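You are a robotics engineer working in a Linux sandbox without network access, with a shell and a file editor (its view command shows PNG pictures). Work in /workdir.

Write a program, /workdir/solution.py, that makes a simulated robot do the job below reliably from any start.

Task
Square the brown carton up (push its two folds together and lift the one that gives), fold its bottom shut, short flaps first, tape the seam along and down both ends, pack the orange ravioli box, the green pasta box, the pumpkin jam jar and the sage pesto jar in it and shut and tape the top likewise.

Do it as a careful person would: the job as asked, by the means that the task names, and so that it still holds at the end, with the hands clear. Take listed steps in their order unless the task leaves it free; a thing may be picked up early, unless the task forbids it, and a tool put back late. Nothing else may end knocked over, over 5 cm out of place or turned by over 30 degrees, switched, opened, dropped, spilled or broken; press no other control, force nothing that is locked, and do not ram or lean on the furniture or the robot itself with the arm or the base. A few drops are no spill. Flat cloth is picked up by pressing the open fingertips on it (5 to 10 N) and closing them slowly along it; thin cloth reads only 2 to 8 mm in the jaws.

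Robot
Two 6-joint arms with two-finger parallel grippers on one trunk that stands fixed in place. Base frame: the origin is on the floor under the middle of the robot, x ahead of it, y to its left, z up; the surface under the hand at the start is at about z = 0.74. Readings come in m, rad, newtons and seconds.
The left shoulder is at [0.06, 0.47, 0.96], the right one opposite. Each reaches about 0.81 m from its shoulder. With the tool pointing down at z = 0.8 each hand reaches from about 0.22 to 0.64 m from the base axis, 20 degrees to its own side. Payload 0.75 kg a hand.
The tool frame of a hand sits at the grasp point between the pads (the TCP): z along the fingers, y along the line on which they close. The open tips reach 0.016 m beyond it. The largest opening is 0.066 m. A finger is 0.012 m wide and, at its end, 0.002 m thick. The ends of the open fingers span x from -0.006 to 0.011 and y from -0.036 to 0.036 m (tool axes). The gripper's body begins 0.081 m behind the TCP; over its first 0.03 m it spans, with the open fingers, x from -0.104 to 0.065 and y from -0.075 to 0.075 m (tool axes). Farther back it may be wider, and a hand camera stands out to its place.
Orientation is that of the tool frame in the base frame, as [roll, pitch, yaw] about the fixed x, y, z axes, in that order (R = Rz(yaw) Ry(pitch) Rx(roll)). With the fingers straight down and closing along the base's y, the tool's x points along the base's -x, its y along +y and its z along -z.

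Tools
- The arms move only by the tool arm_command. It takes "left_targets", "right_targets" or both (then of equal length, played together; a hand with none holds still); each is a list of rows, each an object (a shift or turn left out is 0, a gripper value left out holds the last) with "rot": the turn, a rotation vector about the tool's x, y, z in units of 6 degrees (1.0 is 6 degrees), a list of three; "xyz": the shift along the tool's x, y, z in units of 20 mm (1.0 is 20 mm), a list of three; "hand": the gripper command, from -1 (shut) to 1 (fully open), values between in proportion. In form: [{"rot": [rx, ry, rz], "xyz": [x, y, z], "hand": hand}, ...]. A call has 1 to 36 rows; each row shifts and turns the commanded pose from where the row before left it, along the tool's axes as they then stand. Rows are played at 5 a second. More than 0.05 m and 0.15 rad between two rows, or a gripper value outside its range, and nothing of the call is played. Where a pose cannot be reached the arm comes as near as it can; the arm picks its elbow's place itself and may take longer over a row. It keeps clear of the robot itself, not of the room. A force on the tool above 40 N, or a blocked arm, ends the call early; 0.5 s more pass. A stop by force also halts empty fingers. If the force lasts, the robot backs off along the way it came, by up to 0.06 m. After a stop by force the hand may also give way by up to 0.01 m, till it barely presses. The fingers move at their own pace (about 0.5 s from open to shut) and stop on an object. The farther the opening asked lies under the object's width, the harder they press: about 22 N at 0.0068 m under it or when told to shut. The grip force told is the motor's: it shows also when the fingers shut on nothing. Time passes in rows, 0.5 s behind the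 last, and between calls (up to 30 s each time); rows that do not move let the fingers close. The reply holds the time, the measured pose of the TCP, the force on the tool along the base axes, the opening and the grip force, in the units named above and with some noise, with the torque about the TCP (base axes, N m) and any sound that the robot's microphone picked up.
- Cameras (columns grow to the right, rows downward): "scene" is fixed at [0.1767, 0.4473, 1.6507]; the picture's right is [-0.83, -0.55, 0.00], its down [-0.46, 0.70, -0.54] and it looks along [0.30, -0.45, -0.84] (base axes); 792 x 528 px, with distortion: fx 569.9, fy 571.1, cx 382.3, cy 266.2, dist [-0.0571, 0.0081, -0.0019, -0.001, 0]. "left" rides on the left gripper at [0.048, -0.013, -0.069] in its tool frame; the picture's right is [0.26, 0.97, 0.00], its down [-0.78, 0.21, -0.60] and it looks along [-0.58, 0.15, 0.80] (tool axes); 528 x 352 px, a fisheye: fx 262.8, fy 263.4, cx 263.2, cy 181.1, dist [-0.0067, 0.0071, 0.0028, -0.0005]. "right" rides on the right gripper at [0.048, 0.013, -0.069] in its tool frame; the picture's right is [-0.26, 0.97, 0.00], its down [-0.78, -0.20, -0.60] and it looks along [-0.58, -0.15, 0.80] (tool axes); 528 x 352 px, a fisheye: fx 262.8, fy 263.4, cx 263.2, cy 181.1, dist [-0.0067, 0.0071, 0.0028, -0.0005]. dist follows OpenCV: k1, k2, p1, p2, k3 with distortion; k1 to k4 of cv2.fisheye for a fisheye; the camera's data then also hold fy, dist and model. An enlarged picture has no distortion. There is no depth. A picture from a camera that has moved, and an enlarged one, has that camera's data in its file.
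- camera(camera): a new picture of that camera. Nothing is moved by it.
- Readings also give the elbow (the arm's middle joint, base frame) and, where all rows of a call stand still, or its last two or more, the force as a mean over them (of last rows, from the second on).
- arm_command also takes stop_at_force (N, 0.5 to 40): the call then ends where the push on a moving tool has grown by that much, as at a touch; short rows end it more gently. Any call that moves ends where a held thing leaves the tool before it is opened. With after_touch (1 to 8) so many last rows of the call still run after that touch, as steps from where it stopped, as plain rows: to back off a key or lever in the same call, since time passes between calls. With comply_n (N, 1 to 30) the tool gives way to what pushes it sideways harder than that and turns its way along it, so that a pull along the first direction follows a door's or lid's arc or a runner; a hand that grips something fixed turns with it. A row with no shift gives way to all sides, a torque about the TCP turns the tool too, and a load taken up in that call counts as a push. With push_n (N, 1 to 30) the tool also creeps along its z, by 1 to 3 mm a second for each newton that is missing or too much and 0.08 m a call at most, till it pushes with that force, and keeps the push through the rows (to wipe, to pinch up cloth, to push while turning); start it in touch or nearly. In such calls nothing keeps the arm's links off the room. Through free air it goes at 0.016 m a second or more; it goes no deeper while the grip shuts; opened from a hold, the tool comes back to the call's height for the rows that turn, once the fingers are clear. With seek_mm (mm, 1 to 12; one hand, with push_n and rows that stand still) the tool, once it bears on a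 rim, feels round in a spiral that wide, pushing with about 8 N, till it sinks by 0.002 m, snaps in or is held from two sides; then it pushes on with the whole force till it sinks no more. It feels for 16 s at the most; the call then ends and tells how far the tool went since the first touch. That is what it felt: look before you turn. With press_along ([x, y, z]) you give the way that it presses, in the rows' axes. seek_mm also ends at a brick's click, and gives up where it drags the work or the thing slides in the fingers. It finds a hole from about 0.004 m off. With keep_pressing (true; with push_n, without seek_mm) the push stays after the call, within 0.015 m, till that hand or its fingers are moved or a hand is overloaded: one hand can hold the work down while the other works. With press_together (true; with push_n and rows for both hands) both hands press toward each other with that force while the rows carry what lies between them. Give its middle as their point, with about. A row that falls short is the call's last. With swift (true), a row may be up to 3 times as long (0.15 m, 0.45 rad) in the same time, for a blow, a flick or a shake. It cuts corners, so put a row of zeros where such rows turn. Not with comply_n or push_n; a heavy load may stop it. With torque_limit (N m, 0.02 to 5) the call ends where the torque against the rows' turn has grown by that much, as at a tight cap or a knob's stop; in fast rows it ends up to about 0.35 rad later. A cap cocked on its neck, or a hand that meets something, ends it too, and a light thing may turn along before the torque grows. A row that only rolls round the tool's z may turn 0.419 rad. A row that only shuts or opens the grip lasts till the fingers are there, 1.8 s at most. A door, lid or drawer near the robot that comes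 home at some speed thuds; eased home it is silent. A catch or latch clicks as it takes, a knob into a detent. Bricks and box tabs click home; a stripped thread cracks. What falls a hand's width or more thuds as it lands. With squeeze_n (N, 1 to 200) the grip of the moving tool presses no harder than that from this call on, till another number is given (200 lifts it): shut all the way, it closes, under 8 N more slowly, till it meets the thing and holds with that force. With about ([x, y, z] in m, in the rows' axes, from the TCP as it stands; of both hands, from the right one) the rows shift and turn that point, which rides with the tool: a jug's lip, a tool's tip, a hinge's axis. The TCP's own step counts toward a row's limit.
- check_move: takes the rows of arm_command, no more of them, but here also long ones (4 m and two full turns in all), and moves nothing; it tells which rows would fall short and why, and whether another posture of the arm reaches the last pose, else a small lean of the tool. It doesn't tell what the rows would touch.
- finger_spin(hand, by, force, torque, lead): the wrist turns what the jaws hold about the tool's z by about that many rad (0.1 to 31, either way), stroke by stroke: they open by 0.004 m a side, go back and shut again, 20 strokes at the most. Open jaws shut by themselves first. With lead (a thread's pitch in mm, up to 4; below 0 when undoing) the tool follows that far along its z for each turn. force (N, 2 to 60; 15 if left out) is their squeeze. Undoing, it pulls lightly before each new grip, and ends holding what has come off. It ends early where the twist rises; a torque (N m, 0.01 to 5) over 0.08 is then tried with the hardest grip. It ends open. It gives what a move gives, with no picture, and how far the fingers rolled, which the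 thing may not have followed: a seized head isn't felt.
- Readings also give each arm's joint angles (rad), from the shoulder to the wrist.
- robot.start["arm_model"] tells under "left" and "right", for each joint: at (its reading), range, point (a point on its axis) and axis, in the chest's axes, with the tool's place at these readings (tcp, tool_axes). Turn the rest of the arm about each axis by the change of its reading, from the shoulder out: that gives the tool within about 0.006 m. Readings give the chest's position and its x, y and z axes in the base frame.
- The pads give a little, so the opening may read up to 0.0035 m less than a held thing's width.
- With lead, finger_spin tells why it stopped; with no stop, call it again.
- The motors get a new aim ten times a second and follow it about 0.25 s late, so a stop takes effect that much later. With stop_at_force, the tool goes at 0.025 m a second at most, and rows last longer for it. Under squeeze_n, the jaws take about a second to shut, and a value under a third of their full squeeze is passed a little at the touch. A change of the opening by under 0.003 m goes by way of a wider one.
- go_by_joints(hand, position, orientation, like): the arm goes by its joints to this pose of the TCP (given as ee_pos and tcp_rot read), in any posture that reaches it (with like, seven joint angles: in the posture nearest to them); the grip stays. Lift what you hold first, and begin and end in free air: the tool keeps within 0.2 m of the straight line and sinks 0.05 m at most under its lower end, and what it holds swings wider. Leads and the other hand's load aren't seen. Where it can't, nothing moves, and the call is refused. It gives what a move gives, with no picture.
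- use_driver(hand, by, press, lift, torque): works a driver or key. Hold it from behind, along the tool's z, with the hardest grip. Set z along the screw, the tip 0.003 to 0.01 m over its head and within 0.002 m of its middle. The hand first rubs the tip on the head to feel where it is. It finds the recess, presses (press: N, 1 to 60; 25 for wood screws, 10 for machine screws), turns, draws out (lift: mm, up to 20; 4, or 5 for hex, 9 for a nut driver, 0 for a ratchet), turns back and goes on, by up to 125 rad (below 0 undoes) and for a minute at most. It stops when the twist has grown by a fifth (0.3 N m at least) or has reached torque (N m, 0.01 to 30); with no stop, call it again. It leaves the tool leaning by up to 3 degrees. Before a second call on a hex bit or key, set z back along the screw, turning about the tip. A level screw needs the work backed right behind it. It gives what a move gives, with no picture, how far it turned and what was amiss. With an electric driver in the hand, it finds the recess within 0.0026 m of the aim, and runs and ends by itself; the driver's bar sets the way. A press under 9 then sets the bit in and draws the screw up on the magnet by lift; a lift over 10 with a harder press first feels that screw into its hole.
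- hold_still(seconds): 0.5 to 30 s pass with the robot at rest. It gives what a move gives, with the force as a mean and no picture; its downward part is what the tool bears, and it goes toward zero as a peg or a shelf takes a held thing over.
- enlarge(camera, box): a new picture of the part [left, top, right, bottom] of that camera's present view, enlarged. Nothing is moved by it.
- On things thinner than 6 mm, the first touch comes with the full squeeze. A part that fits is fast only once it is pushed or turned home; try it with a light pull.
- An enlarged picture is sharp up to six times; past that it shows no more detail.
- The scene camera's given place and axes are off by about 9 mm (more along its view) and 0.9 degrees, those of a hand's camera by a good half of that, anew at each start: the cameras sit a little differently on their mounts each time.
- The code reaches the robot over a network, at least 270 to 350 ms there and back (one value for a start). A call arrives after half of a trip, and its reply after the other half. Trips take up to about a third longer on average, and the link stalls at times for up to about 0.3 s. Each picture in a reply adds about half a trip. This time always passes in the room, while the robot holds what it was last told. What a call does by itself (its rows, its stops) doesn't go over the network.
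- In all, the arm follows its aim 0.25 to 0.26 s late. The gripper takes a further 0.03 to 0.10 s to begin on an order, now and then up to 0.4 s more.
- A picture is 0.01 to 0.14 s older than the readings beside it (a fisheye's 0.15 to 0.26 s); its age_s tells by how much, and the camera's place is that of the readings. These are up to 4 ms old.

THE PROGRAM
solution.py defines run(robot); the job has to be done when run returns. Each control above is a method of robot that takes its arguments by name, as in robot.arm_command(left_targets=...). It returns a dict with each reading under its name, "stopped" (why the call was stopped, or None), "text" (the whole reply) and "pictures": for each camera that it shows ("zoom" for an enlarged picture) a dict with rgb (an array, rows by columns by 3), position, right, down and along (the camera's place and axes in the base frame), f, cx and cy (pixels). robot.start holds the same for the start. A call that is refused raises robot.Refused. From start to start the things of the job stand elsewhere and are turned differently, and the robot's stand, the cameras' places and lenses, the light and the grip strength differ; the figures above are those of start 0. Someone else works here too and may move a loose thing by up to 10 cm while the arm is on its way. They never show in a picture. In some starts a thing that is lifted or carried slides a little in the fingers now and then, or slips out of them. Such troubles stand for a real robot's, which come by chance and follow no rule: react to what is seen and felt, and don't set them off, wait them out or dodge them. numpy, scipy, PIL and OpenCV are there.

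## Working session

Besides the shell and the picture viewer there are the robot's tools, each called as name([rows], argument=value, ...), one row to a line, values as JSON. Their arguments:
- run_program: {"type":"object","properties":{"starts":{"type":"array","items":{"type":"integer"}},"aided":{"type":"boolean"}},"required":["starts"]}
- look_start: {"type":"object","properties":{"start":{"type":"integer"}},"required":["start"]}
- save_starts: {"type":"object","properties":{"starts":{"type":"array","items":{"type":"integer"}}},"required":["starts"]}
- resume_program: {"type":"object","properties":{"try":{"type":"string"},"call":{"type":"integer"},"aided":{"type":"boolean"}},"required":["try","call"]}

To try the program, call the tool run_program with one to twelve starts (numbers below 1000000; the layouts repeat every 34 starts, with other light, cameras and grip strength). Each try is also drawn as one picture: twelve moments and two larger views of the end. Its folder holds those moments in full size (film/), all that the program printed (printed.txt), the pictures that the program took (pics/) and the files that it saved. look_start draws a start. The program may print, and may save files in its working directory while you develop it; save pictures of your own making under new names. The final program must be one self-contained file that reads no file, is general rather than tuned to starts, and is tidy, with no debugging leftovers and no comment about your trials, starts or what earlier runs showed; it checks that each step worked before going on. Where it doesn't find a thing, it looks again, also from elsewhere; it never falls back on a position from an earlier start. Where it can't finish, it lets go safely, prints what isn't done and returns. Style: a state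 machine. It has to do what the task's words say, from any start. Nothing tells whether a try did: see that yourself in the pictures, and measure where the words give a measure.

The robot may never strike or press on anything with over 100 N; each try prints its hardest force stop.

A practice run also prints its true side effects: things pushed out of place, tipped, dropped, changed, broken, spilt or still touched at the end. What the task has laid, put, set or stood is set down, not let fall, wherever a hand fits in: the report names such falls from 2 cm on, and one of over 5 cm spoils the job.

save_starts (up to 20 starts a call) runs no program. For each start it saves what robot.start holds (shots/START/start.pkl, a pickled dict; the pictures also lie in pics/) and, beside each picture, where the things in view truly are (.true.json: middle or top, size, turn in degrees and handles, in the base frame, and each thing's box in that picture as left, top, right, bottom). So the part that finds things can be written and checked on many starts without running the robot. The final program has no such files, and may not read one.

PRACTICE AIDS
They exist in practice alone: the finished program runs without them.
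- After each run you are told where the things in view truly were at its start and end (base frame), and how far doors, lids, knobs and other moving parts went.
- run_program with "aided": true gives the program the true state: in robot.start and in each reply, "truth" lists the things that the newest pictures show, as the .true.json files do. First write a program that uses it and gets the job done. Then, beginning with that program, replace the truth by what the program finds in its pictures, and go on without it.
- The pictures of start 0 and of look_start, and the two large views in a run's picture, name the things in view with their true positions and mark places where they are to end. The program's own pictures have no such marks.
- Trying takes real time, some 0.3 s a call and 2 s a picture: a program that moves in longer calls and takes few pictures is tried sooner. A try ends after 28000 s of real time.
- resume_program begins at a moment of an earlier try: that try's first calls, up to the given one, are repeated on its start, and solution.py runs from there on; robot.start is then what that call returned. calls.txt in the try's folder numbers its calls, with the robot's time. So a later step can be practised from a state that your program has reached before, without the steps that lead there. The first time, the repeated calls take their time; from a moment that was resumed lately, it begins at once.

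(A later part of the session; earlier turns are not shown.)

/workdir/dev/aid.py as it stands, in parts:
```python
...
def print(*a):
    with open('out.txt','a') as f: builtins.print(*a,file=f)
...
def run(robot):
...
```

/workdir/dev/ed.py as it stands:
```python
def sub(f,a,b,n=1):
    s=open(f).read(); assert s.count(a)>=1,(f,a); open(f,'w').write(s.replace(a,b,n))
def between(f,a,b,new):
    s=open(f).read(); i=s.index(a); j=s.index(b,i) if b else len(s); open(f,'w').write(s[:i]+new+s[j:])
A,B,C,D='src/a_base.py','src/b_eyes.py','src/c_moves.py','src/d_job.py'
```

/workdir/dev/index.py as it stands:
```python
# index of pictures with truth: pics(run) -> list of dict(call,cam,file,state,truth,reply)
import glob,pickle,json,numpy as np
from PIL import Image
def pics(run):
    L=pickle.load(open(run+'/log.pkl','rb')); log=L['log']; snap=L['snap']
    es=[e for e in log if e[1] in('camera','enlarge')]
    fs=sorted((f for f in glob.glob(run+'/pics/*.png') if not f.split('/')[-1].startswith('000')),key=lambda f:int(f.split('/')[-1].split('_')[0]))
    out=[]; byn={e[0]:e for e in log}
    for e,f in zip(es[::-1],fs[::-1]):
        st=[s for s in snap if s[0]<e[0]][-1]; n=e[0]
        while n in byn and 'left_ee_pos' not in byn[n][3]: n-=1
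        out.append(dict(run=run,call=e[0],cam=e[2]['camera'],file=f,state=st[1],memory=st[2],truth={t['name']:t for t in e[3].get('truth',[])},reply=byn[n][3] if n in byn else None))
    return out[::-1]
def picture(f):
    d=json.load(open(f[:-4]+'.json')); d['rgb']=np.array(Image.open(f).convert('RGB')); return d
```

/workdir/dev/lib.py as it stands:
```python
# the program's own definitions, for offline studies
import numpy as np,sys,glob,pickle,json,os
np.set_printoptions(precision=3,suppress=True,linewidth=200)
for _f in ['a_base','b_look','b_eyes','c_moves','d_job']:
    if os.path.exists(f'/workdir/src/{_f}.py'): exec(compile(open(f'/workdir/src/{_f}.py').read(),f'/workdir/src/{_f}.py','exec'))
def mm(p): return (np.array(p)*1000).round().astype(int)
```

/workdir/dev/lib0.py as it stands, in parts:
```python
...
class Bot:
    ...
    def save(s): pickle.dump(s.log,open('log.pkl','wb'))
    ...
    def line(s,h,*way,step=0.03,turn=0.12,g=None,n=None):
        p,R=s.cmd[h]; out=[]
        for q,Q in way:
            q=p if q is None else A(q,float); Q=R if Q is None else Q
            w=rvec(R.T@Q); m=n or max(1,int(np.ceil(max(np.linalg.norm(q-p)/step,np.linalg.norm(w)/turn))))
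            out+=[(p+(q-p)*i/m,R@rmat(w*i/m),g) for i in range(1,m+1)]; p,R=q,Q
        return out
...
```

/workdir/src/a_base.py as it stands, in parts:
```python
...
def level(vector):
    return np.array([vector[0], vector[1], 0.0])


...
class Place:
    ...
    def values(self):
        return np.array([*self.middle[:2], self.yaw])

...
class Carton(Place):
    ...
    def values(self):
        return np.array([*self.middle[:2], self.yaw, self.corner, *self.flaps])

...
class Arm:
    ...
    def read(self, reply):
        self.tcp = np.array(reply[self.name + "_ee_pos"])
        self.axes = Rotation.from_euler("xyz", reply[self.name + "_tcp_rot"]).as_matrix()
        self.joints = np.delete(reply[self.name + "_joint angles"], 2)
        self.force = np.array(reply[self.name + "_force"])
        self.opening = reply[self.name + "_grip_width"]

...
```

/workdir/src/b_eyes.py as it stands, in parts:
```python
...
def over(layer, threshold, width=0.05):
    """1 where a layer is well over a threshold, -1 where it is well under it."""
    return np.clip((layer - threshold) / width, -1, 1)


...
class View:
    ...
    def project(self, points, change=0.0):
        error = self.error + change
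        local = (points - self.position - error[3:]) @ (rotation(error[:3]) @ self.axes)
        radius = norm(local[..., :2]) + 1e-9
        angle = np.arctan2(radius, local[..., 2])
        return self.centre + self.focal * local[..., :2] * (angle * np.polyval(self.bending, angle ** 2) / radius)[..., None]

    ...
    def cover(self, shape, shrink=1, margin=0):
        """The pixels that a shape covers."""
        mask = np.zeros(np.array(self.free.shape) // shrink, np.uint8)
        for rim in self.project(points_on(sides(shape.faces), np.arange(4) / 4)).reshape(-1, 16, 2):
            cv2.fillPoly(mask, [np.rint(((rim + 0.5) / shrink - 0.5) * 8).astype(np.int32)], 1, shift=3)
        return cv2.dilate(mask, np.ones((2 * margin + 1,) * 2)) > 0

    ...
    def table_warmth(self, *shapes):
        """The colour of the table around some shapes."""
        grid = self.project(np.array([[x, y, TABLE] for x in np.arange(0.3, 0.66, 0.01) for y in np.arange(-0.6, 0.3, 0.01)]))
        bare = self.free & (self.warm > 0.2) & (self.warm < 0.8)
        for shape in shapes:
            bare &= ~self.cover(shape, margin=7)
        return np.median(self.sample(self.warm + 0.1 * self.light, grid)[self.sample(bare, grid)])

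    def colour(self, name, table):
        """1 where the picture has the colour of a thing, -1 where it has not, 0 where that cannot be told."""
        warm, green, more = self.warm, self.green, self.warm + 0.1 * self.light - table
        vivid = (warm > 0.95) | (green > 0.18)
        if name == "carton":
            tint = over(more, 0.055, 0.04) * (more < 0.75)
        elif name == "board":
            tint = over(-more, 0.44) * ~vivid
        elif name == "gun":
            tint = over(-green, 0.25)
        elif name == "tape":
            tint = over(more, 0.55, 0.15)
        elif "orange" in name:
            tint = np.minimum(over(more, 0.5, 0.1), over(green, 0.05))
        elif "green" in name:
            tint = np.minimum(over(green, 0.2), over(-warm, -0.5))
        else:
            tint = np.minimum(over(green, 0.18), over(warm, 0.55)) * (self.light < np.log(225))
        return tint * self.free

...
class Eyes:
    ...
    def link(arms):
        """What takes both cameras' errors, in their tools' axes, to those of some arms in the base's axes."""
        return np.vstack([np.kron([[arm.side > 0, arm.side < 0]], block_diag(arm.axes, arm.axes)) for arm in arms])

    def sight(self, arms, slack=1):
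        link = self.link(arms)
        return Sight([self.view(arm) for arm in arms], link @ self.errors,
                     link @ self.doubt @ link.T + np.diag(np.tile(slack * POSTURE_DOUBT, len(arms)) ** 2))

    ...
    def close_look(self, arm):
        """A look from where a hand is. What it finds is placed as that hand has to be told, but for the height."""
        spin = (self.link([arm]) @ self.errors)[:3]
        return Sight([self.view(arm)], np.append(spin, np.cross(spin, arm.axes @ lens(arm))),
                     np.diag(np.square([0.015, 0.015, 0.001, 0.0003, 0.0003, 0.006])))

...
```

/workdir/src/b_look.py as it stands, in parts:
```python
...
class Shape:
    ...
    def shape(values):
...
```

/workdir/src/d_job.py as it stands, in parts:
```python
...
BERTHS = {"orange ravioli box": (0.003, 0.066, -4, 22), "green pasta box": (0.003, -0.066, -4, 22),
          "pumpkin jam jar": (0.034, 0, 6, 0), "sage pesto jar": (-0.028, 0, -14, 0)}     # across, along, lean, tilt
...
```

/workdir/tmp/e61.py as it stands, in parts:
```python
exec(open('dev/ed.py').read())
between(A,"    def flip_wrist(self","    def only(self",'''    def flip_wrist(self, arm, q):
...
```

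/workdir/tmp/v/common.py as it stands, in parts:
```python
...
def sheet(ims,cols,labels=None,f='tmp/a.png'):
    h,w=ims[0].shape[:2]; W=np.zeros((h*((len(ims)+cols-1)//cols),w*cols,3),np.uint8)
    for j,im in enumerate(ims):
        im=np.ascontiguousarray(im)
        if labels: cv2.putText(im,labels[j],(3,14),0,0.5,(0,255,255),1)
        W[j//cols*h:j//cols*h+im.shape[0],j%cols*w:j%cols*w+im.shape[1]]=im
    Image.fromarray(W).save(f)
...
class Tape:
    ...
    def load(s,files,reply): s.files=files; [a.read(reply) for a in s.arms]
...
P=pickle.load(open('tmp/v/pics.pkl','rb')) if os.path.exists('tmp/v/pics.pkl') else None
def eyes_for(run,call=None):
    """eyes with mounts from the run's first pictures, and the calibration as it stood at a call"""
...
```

View /workdir/tmp/a.png

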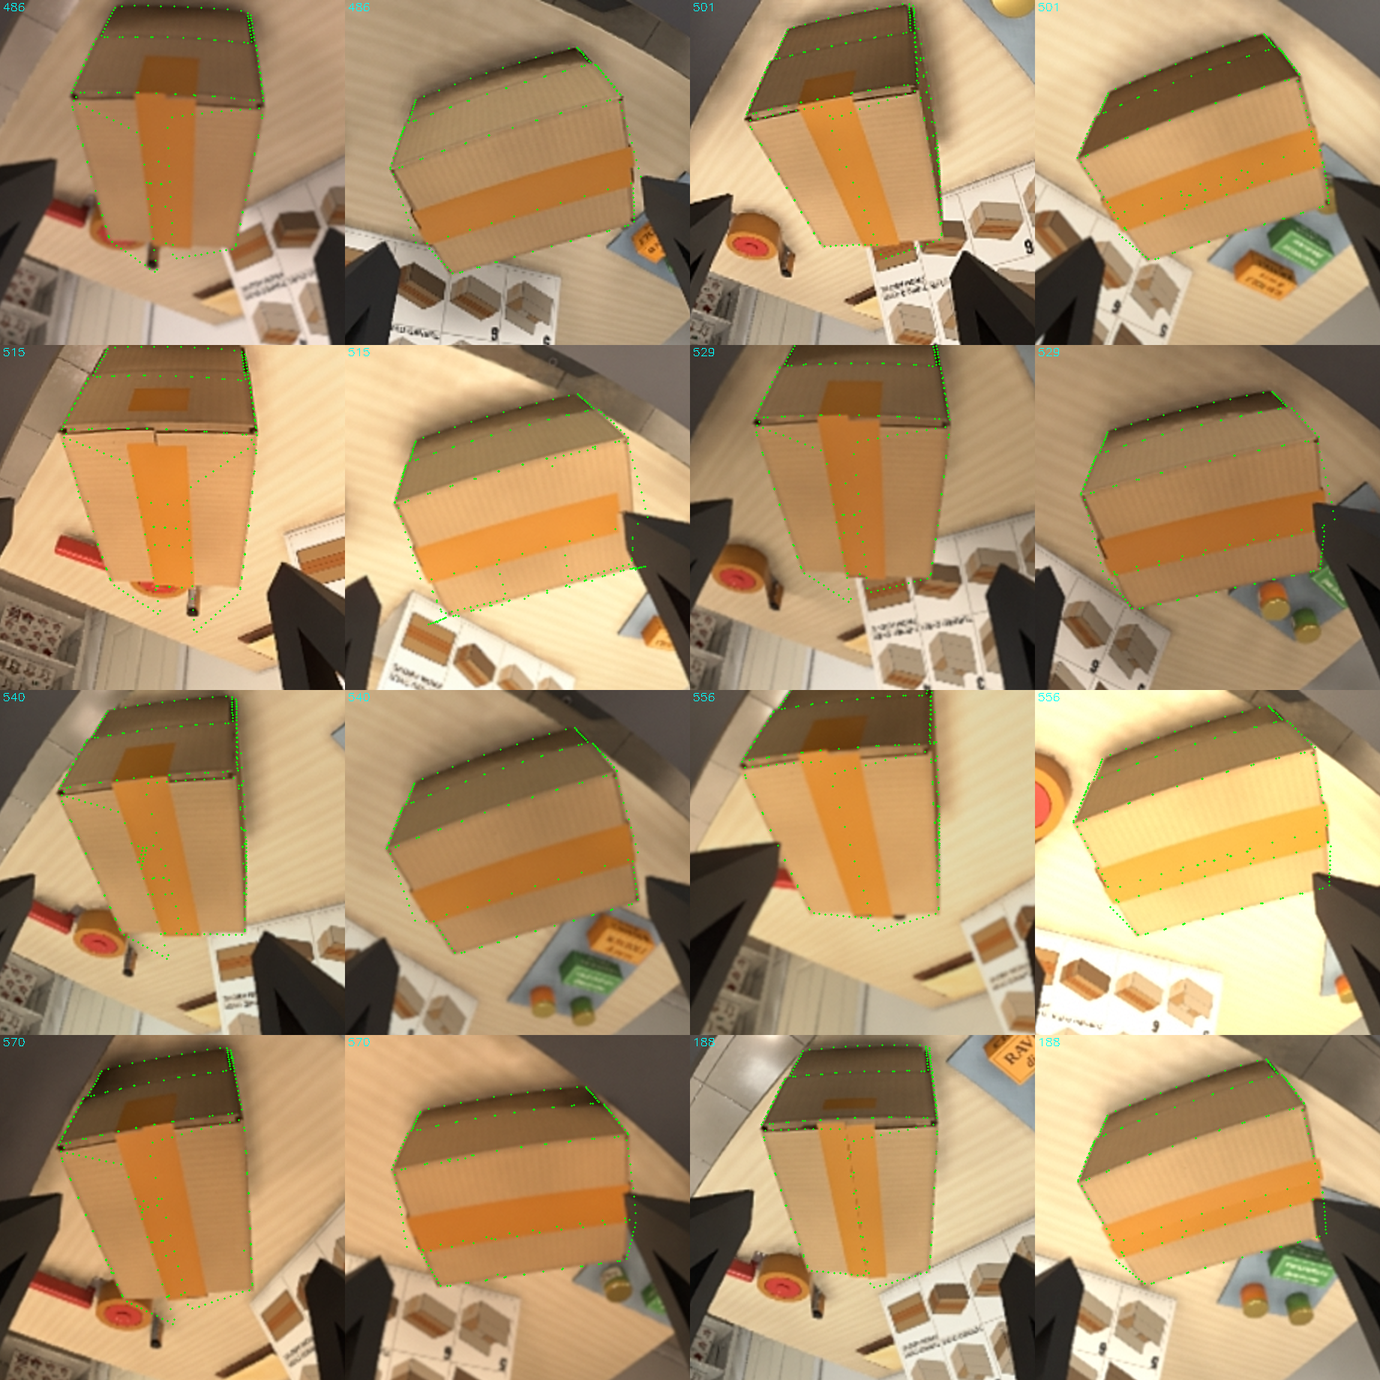

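```bash
cd /workdir; sed -i 's/h=\[h for h in pickle.load(open(f.tmp\/v\/eyes_{run}.pkl.,.rb.)) if h\[0\]<=call\]\[-1\];/H=pickle.load(open(f"tmp\/v\/eyes_{run}.pkl","rb")); h=(H[:1]+[h for h in H if h[0]<=call])[-1];/' tmp/v/common.py; python3 tmp/v/g1.py 2>&1 | tail -60
```

```text
multiprocessing.pool.RemoteTraceback: 
"""
Traceback (most recent call last):
  File "/workdir/tmp/v/g1.py", line 14, in one
    T=seen['gift board']; S=E.sight([a]); sh=BOARD_SHAPE; r=E.rigid(S,'board',sh,Place([0.43,0.2,TABLE],0),range(-90,90,10),35)
      ~~~~^^^^^^^^^^^^^^
KeyError: 'gift board'
"""

The above exception was the direct cause of the following exception:

Traceback (most recent call last):
  File "/workdir/tmp/v/g1.py", line 21, in <module>
    with Pool(2) as p: R=sorted(sum(p.map(one,list(P),1),[]),key=lambda r:r[1])
                                    ~~~~~^^^^^^^^^^^^^^^
KeyError: 'gift board'
```

```bash
cd /workdir; cat >> tmp/v/common.py <<'E'
def start_truth(run):
    T={}
    for f in glob.glob(f'shots/{run.split("start")[1]}/**/*.true.json',recursive=True):
        j=json.load(open(f)); j=j if isinstance(j,list) else [x for v in j.values() if isinstance(v,list) for x in v]
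        T.update({t['name']:t for t in j})
    return T
E
sed -i 's/seen={}/seen=start_truth(run)/' tmp/v/g1.py; python3 tmp/v/g1.py 2>&1 | tail -60
```

```text
054_start19 board [-8 -5] 177.7 -165 [  0.82  -0.02 378.43] 0 0.1
055_start0 board [-4 -2] -178.5 169 [  0.89   0.23 484.21] -1 0.1
055_start11 board [-4 -3] 179.6 95 [  0.8   -0.06 394.92] 0 0.1
055_start24 board [-17 -57] -91.9 100 [  0.53  -0.26 342.15] -1 0.1
060_start0 board [-5 -1] -178.5 169 [  0.91   0.22 485.41] -1 0.1
060_start1 board [-16 -45] 90.2 -94 [  0.47  -0.29 357.64] 0 0.1
060_start14 board [-233  -84] 94.0 -83 [  0.48  -1.   170.35] 1 0.1
060_start23 board [-1 10] 1.0 77 [  0.87   0.04 486.92] 0 0.1
060_start27 board [-431  -53] -84.0 97 [  0.33  -1.   127.73] -1 0.1
060_start3 board [-195  106] 178.5 131 [  0.54  -1.   235.67] 0 0.1
060_start5 board [ 3 -1] 4.3 3 [  0.92  -0.02 443.32] -2 0.1
060_start9 board [-5 -3] 1.1 -73 [  0.85  -0.06 481.82] -1 0.1
055_start0 close [ 4 -2] 2.9 -2 [  0.9    0.81 686.55] 2 0.1
055_start11 close [4 0] 1.2 0 [  0.91   0.55 663.13] -1 0.1
055_start24 close [0 0] 2.8 9 [  0.93   0.47 753.02] 1 0.1
060_start0 close [ 2 -2] 4.0 -4 [  0.9    0.8  679.31] 4 0.1
060_start1 close [-1 -3] 3.1 5 [  0.92   0.5  676.52] 3 0.0
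060_start14 close [ 5 -3] 4.3 9 [  0.89   0.58 712.85] 1 0.1
060_start23 close [-2 -7] 2.4 9 [  0.9    0.76 665.76] 5 0.1
060_start27 close [ 0 -2] 0.6 2 [  0.92   0.71 680.64] 4 0.1
060_start3 close [11 -1] -2.3 -17 [  0.89   0.55 536.49] 1 0.1
060_start5 close [ 1 -4] 5.3 1 [  0.92   0.8  669.17] 4 0.0
054_start19 gun [-8  7] -3.2 12 [  0.95   0.39 393.9 ] 0 0.1
055_start0 gun [-4 -4] 1.0 0 [  0.95   0.55 400.34] 0 0.1
055_start0 gun [ -8 -22] -1.4 0 [  0.94   0.49 510.95] -1 0.1
055_start11 gun [-5  0] -0.6 0 [  0.94   0.45 406.73] 0 0.1
055_start11 gun [-3  3] 0.4 0 [  0.94   0.44 532.96] -2 0.1
055_start24 gun [-3 -5] 1.9 13 [  0.93   0.38 385.46] 1 0.1
055_start24 gun [-7 -8] -1.5 13 [  0.94   0.35 510.43] -1 0.1
060_start0 gun [-3 -3] 0.9 0 [  0.95   0.56 400.14] 0 0.1
060_start0 gun [ -8 -17] -2.4 0 [  0.95   0.51 506.79] -1 0.1
060_start1 gun [-1  0] -1.0 5 [  0.97   0.43 406.7 ] 1 0.1
060_start1 gun [-1  4] 1.0 5 [  0.96   0.47 506.56] 1 0.1
060_start14 gun [  4 -10] 2.6 9 [  0.93   0.5  295.13] -2 0.1
060_start14 gun [-1 -2] 2.2 9 [  0.94   0.45 523.44] -2 0.1
060_start23 gun [8 1] 1.2 9 [  0.92   0.44 412.73] 0 0.1
060_start23 gun [-4 -5] 0.2 9 [  0.92   0.47 518.45] -3 0.1
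060_start27 gun [-3  0] -1.8 2 [  0.94   0.43 407.65] 0 0.1
060_start27 gun [-2  2] -0.9 2 [  0.93   0.4  521.89] -2 0.1
060_start3 gun [-6  8] -0.0 -17 [  0.93  -0.62 418.85] -1 0.1
060_start3 gun [-2  1] -0.9 -17 [  0.97  -0.16 369.55] -2 0.1
060_start5 gun [  0 -13] 2.9 5 [  0.95   0.49 409.64] 2 0.1
060_start5 gun [ -6 -20] -1.5 5 [  0.96   0.43 508.49] 0 0.1
060_start9 gun [-5  8] 2.2 6 [  0.92   0.3  233.24] -1 0.1
```

```bash
cd /workdir; cat > tmp/v/g2.py <<'E'
exec(open('/workdir/tmp/v/common.py').read())
ims=[];lab=[]
for run in P:
    p=[p for p in P[run] if p['call']==7][0]; rig,E=eyes_for(run,7); rig.load({'left':p['file']},p['reply']); v=E.sight([rig.left]).views[0]; T=start_truth(run)['gift board']
    m=v.cover(BOARD_SHAPE([*T['centre'][:2],T['yaw']+90]))&v.free&~((v.warm>0.6)|(v.green>0.1))
    print(run,T['size'],round(T['yaw']),'table %.2f'%E.tables['left'],'%.2f'%v.table_warmth(),'board warm',np.percentile(v.warm[m],[10,50,70]).round(2),'more',np.percentile((v.warm+0.1*v.light-E.tables['left'])[m],[10,50,70]).round(2),'light',np.median(v.light[m]).round(2),np.percentile(v.light,85).round(2))
    if run[4:] in('start24','start14','start3','start27'):
        ims+=[v.rgb,cv2.cvtColor(np.clip(128+(v.warm+0.1*v.light-E.tables['left']+0.3)*400,0,255).astype(np.uint8),8)]
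sheet([cv2.resize(i,None,fx=.7,fy=.7,interpolation=cv2.INTER_AREA) for i in ims],4)
E
python3 tmp/v/g2.py
```

```text
054_start19 [0.2, 0.3, 0.008] -165 table 1.00 0.98 board warm [0.05 0.29 0.47] more [-0.46 -0.23 -0.02] light 4.96 5.13
055_start0 [0.2, 0.3, 0.008] 169 table 0.92 0.91 board warm [-0.04  0.08  0.38] more [-0.49 -0.37 -0.04] light 4.82 5.13
055_start11 [0.2, 0.3, 0.008] 95 table 0.96 0.96 board warm [0.01 0.34 0.43] more [-0.47 -0.12 -0.02] light 5.01 5.19
055_start24 [0.2, 0.3, 0.008] 100 table 0.85 0.84 board warm [-0.1   0.2   0.31] more [-0.46 -0.16 -0.01] light 5.05 5.29
060_start0 [0.2, 0.3, 0.008] 169 table 0.92 0.91 board warm [-0.05  0.08  0.38] more [-0.49 -0.37 -0.03] light 4.82 5.13
060_start1 [0.2, 0.3, 0.008] -94 table 0.88 0.90 board warm [-0.06  0.11  0.34] more [-0.45 -0.29 -0.02] light 5.0 5.24
060_start14 [0.2, 0.3, 0.008] -83 table 0.97 0.95 board warm [0.1  0.16 0.37] more [-0.36 -0.3  -0.06] light 5.23 5.4
060_start23 [0.2, 0.3, 0.008] 77 table 0.95 0.95 board warm [-0.    0.35  0.43] more [-0.48 -0.12 -0.02] light 4.84 5.27
060_start27 [0.2, 0.3, 0.008] 97 table 0.92 0.93 board warm [-0.01  0.33  0.39] more [-0.43 -0.09 -0.01] light 5.08 5.29
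060_start3 [0.2, 0.3, 0.008] 131 table 0.85 0.91 board warm [0.05 0.15 0.37] more [-0.29 -0.19  0.06] light 5.21 5.41
060_start5 [0.2, 0.3, 0.008] 3 table 1.04 1.04 board warm [0.09 0.11 0.44] more [-0.47 -0.45 -0.1 ] light 4.89 5.17
060_start9 [0.2, 0.3, 0.008] -73 table 1.01 1.01 board warm [0.05 0.28 0.47] more [-0.46 -0.24 -0.01] light 5.04 5.26
```

View /workdir/tmp/a.png

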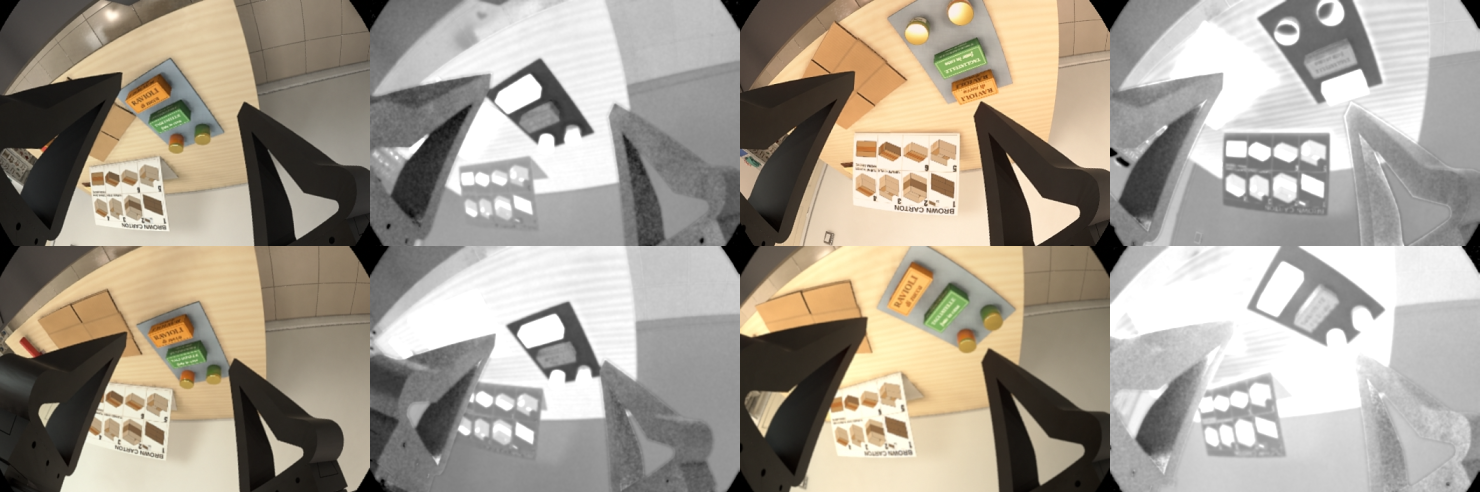

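```bash
cd /workdir; cat > tmp/e.py <<'E'
exec(open('dev/ed.py').read())
sub(B,'''            tint = over(-more, 0.44) * ~vivid
''','''            cold = -warm - 0.2 * self.light
            tint = np.where((more > 0.5) | (green > 0.18), 0.5, over(cold, np.percentile(cold[self.free], 98) - 0.09))
''')
sub(B,'''        vivid = (warm > 0.95) | (green > 0.18)
''','')
sub(B,"spin = (self.link([arm]) @ self.errors)[:3]","spin = level(self.link([arm]) @ self.errors)")
E
python3 tmp/e.py; python3 tmp/v/g1.py 2>&1 | head -22
```

```text
054_start19 board [-8 -5] 177.7 -165 [  0.82   0.54 378.43] 0 0.1
055_start0 board [-4 -2] -178.5 169 [  0.89   0.56 484.21] -1 0.1
055_start11 board [-4 -3] 179.6 95 [  0.8    0.53 394.92] 0 0.1
055_start24 board [4 5] -178.1 100 [  0.78   0.54 390.57] -2 0.1
060_start0 board [-5 -1] -178.5 169 [  0.91   0.55 485.41] -1 0.1
060_start1 board [0 3] -0.4 -94 [  0.82   0.53 408.53] -1 0.1
060_start14 board [-30   3] 1.6 -83 [  0.74   0.5  387.79] 1 0.1
060_start23 board [-1 10] 1.0 77 [  0.87   0.54 486.92] 0 0.1
060_start27 board [1 0] 179.1 97 [  0.82   0.52 363.12] 0 0.1
060_start3 board [-13  -7] 178.4 131 [  0.9    0.46 499.53] 3 0.1
060_start5 board [ 3 -1] 4.3 3 [  0.92   0.52 443.32] -2 0.1
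060_start9 board [-5 -3] 1.1 -73 [  0.85   0.58 481.82] -1 0.1
055_start0 close [ 4 -1] 4.2 -2 [  0.9    0.81 687.3 ] 2 0.1
055_start11 close [ 4 -2] -1.3 0 [  0.91   0.57 661.5 ] -1 0.1
055_start24 close [0 1] 3.2 9 [  0.93   0.47 749.99] 1 0.1
060_start0 close [ 2 -1] 5.0 -4 [  0.91   0.8  680.13] 3 0.1
060_start1 close [ 0 -6] -0.5 5 [  0.92   0.5  676.57] 3 0.1
060_start14 close [4 2] 9.6 9 [  0.9    0.58 712.51] 1 0.1
060_start23 close [-3 -4] 5.2 9 [  0.9    0.77 665.49] 5 0.0
060_start27 close [ 0 -2] 0.7 2 [  0.92   0.71 680.62] 4 0.1
060_start3 close [11  1] -0.7 -17 [  0.89   0.55 536.63] 1 0.1
060_start5 close [ 1 -4] 5.4 1 [  0.92   0.8  669.12] 4 0.1
```

View /workdir/tmp/a.png

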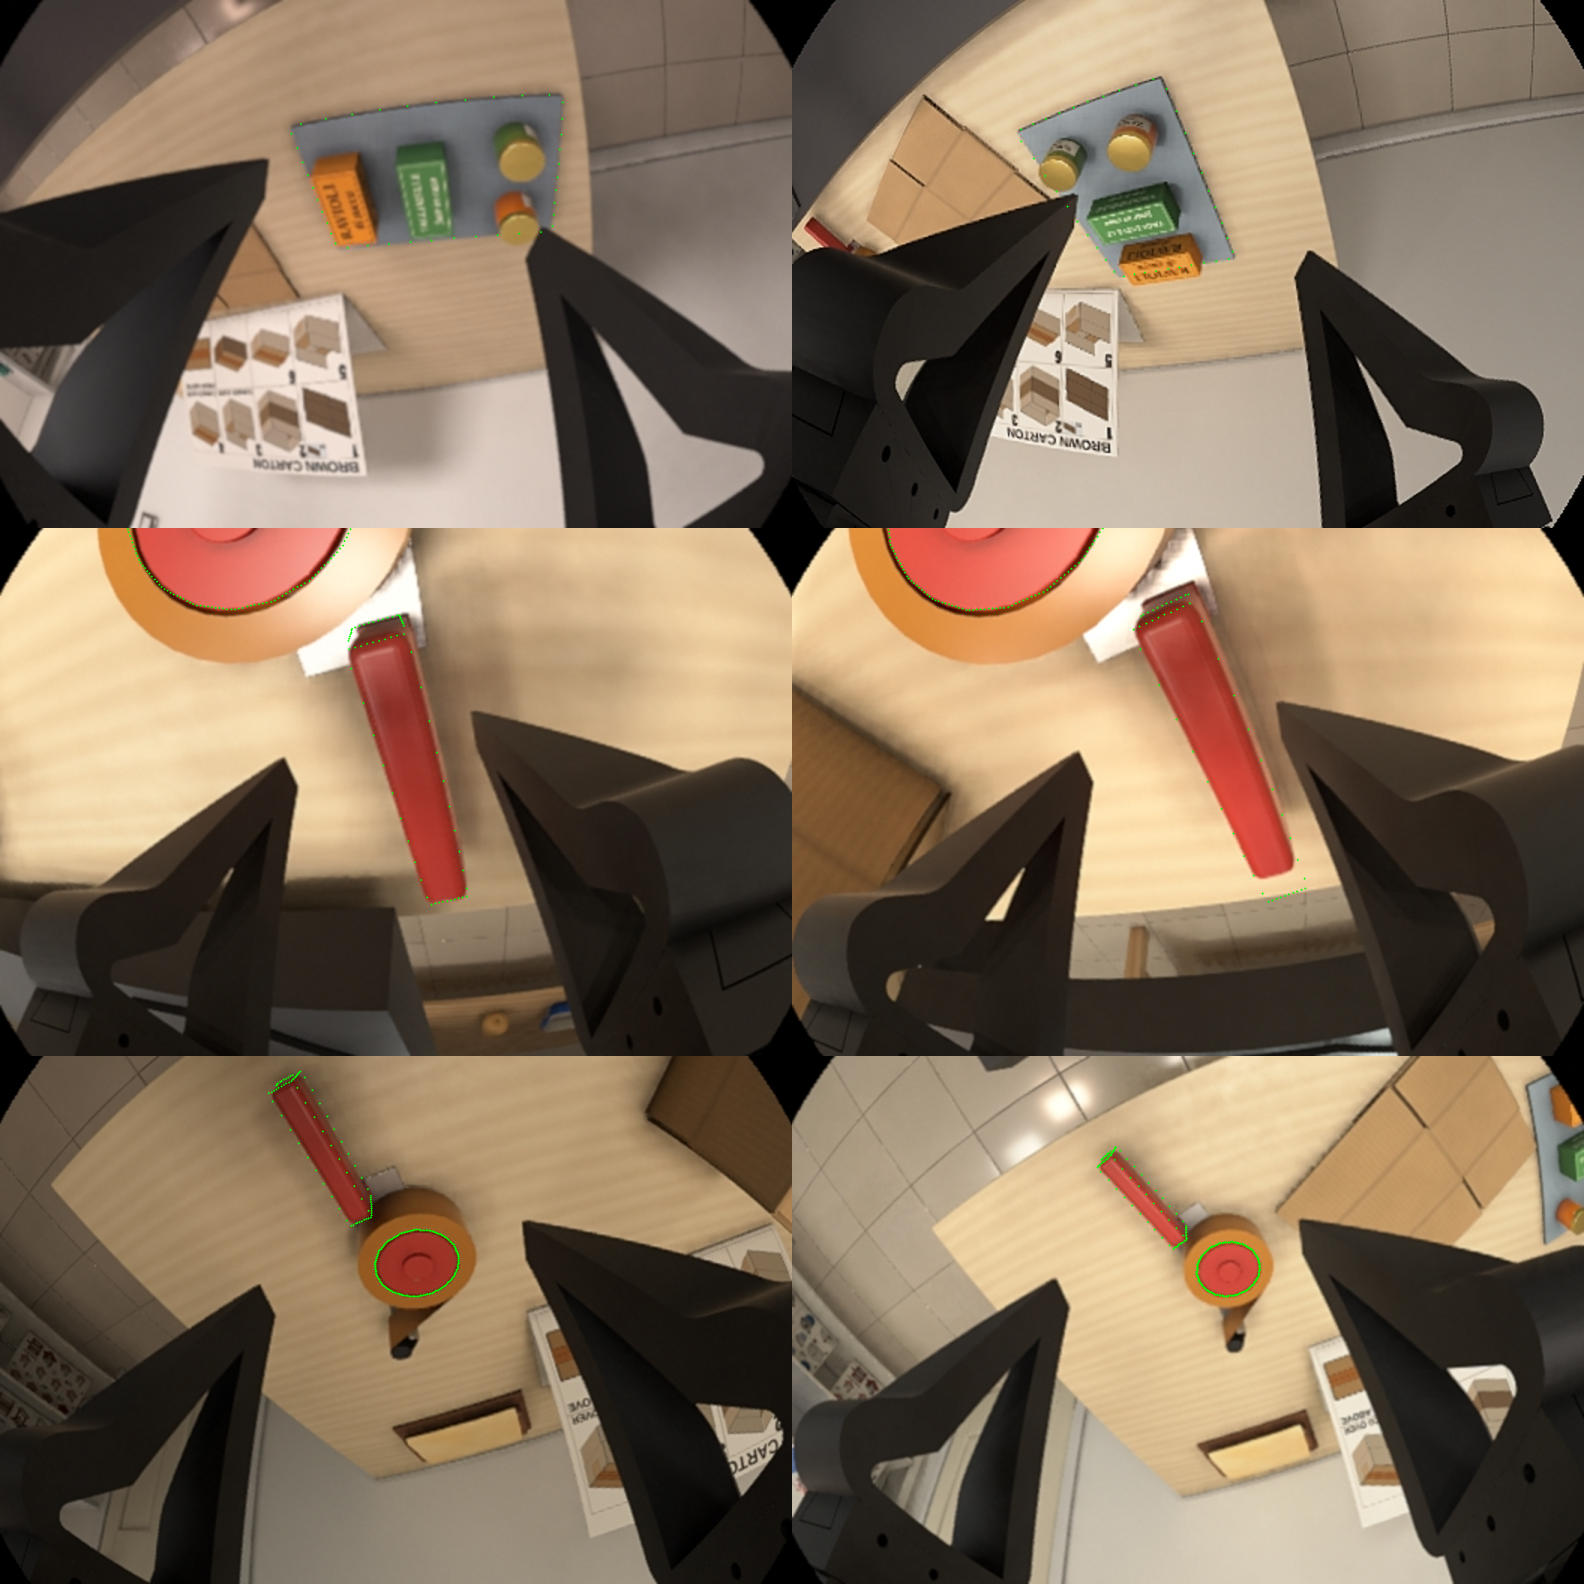

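```bash
cd /workdir; sed -i 's/tint = over(-green, 0.25)/tint = over(-green, 0.1)/' src/b_eyes.py; cat > tmp/v/g3.py <<'E'
exec(open('/workdir/tmp/v/common.py').read())
ims=[];lab=[]; pts=np.zeros((520,900,3),np.uint8)
for run in P:
    p=[p for p in P[run] if p['call']==7][0]; rig,E=eyes_for(run,900); rig.load({'left':p['file']},p['reply']); v=E.sight([rig.left]).views[0]; T=start_truth(run)
    for n in BERTHS:
        c=v.project(np.array(T[n]['centre'])).astype(int); x,y=np.clip(c-28,0,[472,296]); r=v.rgb[y:y+56,x:x+56]
        if 'jar' in n: ims.append(cv2.resize(r,None,fx=3,fy=3,interpolation=cv2.INTER_CUBIC))
        W=v.warm[y:y+56,x:x+56]; G=v.green[y:y+56,x:x+56]
        for w,g,k in zip(W.ravel(),G.ravel(),r.reshape(-1,3)):
            X_,Y_=int(200+w*300),int(420-g*600)
            if 0<=X_<900 and 0<=Y_<520: pts[Y_,X_]=k
for w in np.arange(-0.5,2.3,0.5): cv2.putText(pts,str(w),(int(190+w*300),510),0,0.4,(255,255,255)); cv2.line(pts,(int(200+w*300),0),(int(200+w*300),500),(50,50,50))
for g in np.arange(0,0.7,0.1): cv2.putText(pts,'%.1f'%g,(0,int(420-g*600)),0,0.4,(255,255,255)); cv2.line(pts,(30,int(420-g*600)),(900,int(420-g*600)),(50,50,50))
sheet(ims,8); a=np.array(Image.open('tmp/a.png')); W=np.zeros((a.shape[0]+520,a.shape[1],3),np.uint8); W[:a.shape[0]]=a; W[a.shape[0]:,:900]=pts; Image.fromarray(W).save('tmp/a.png')
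E
python3 tmp/v/g3.py && echo ok
```

```text
ok
```

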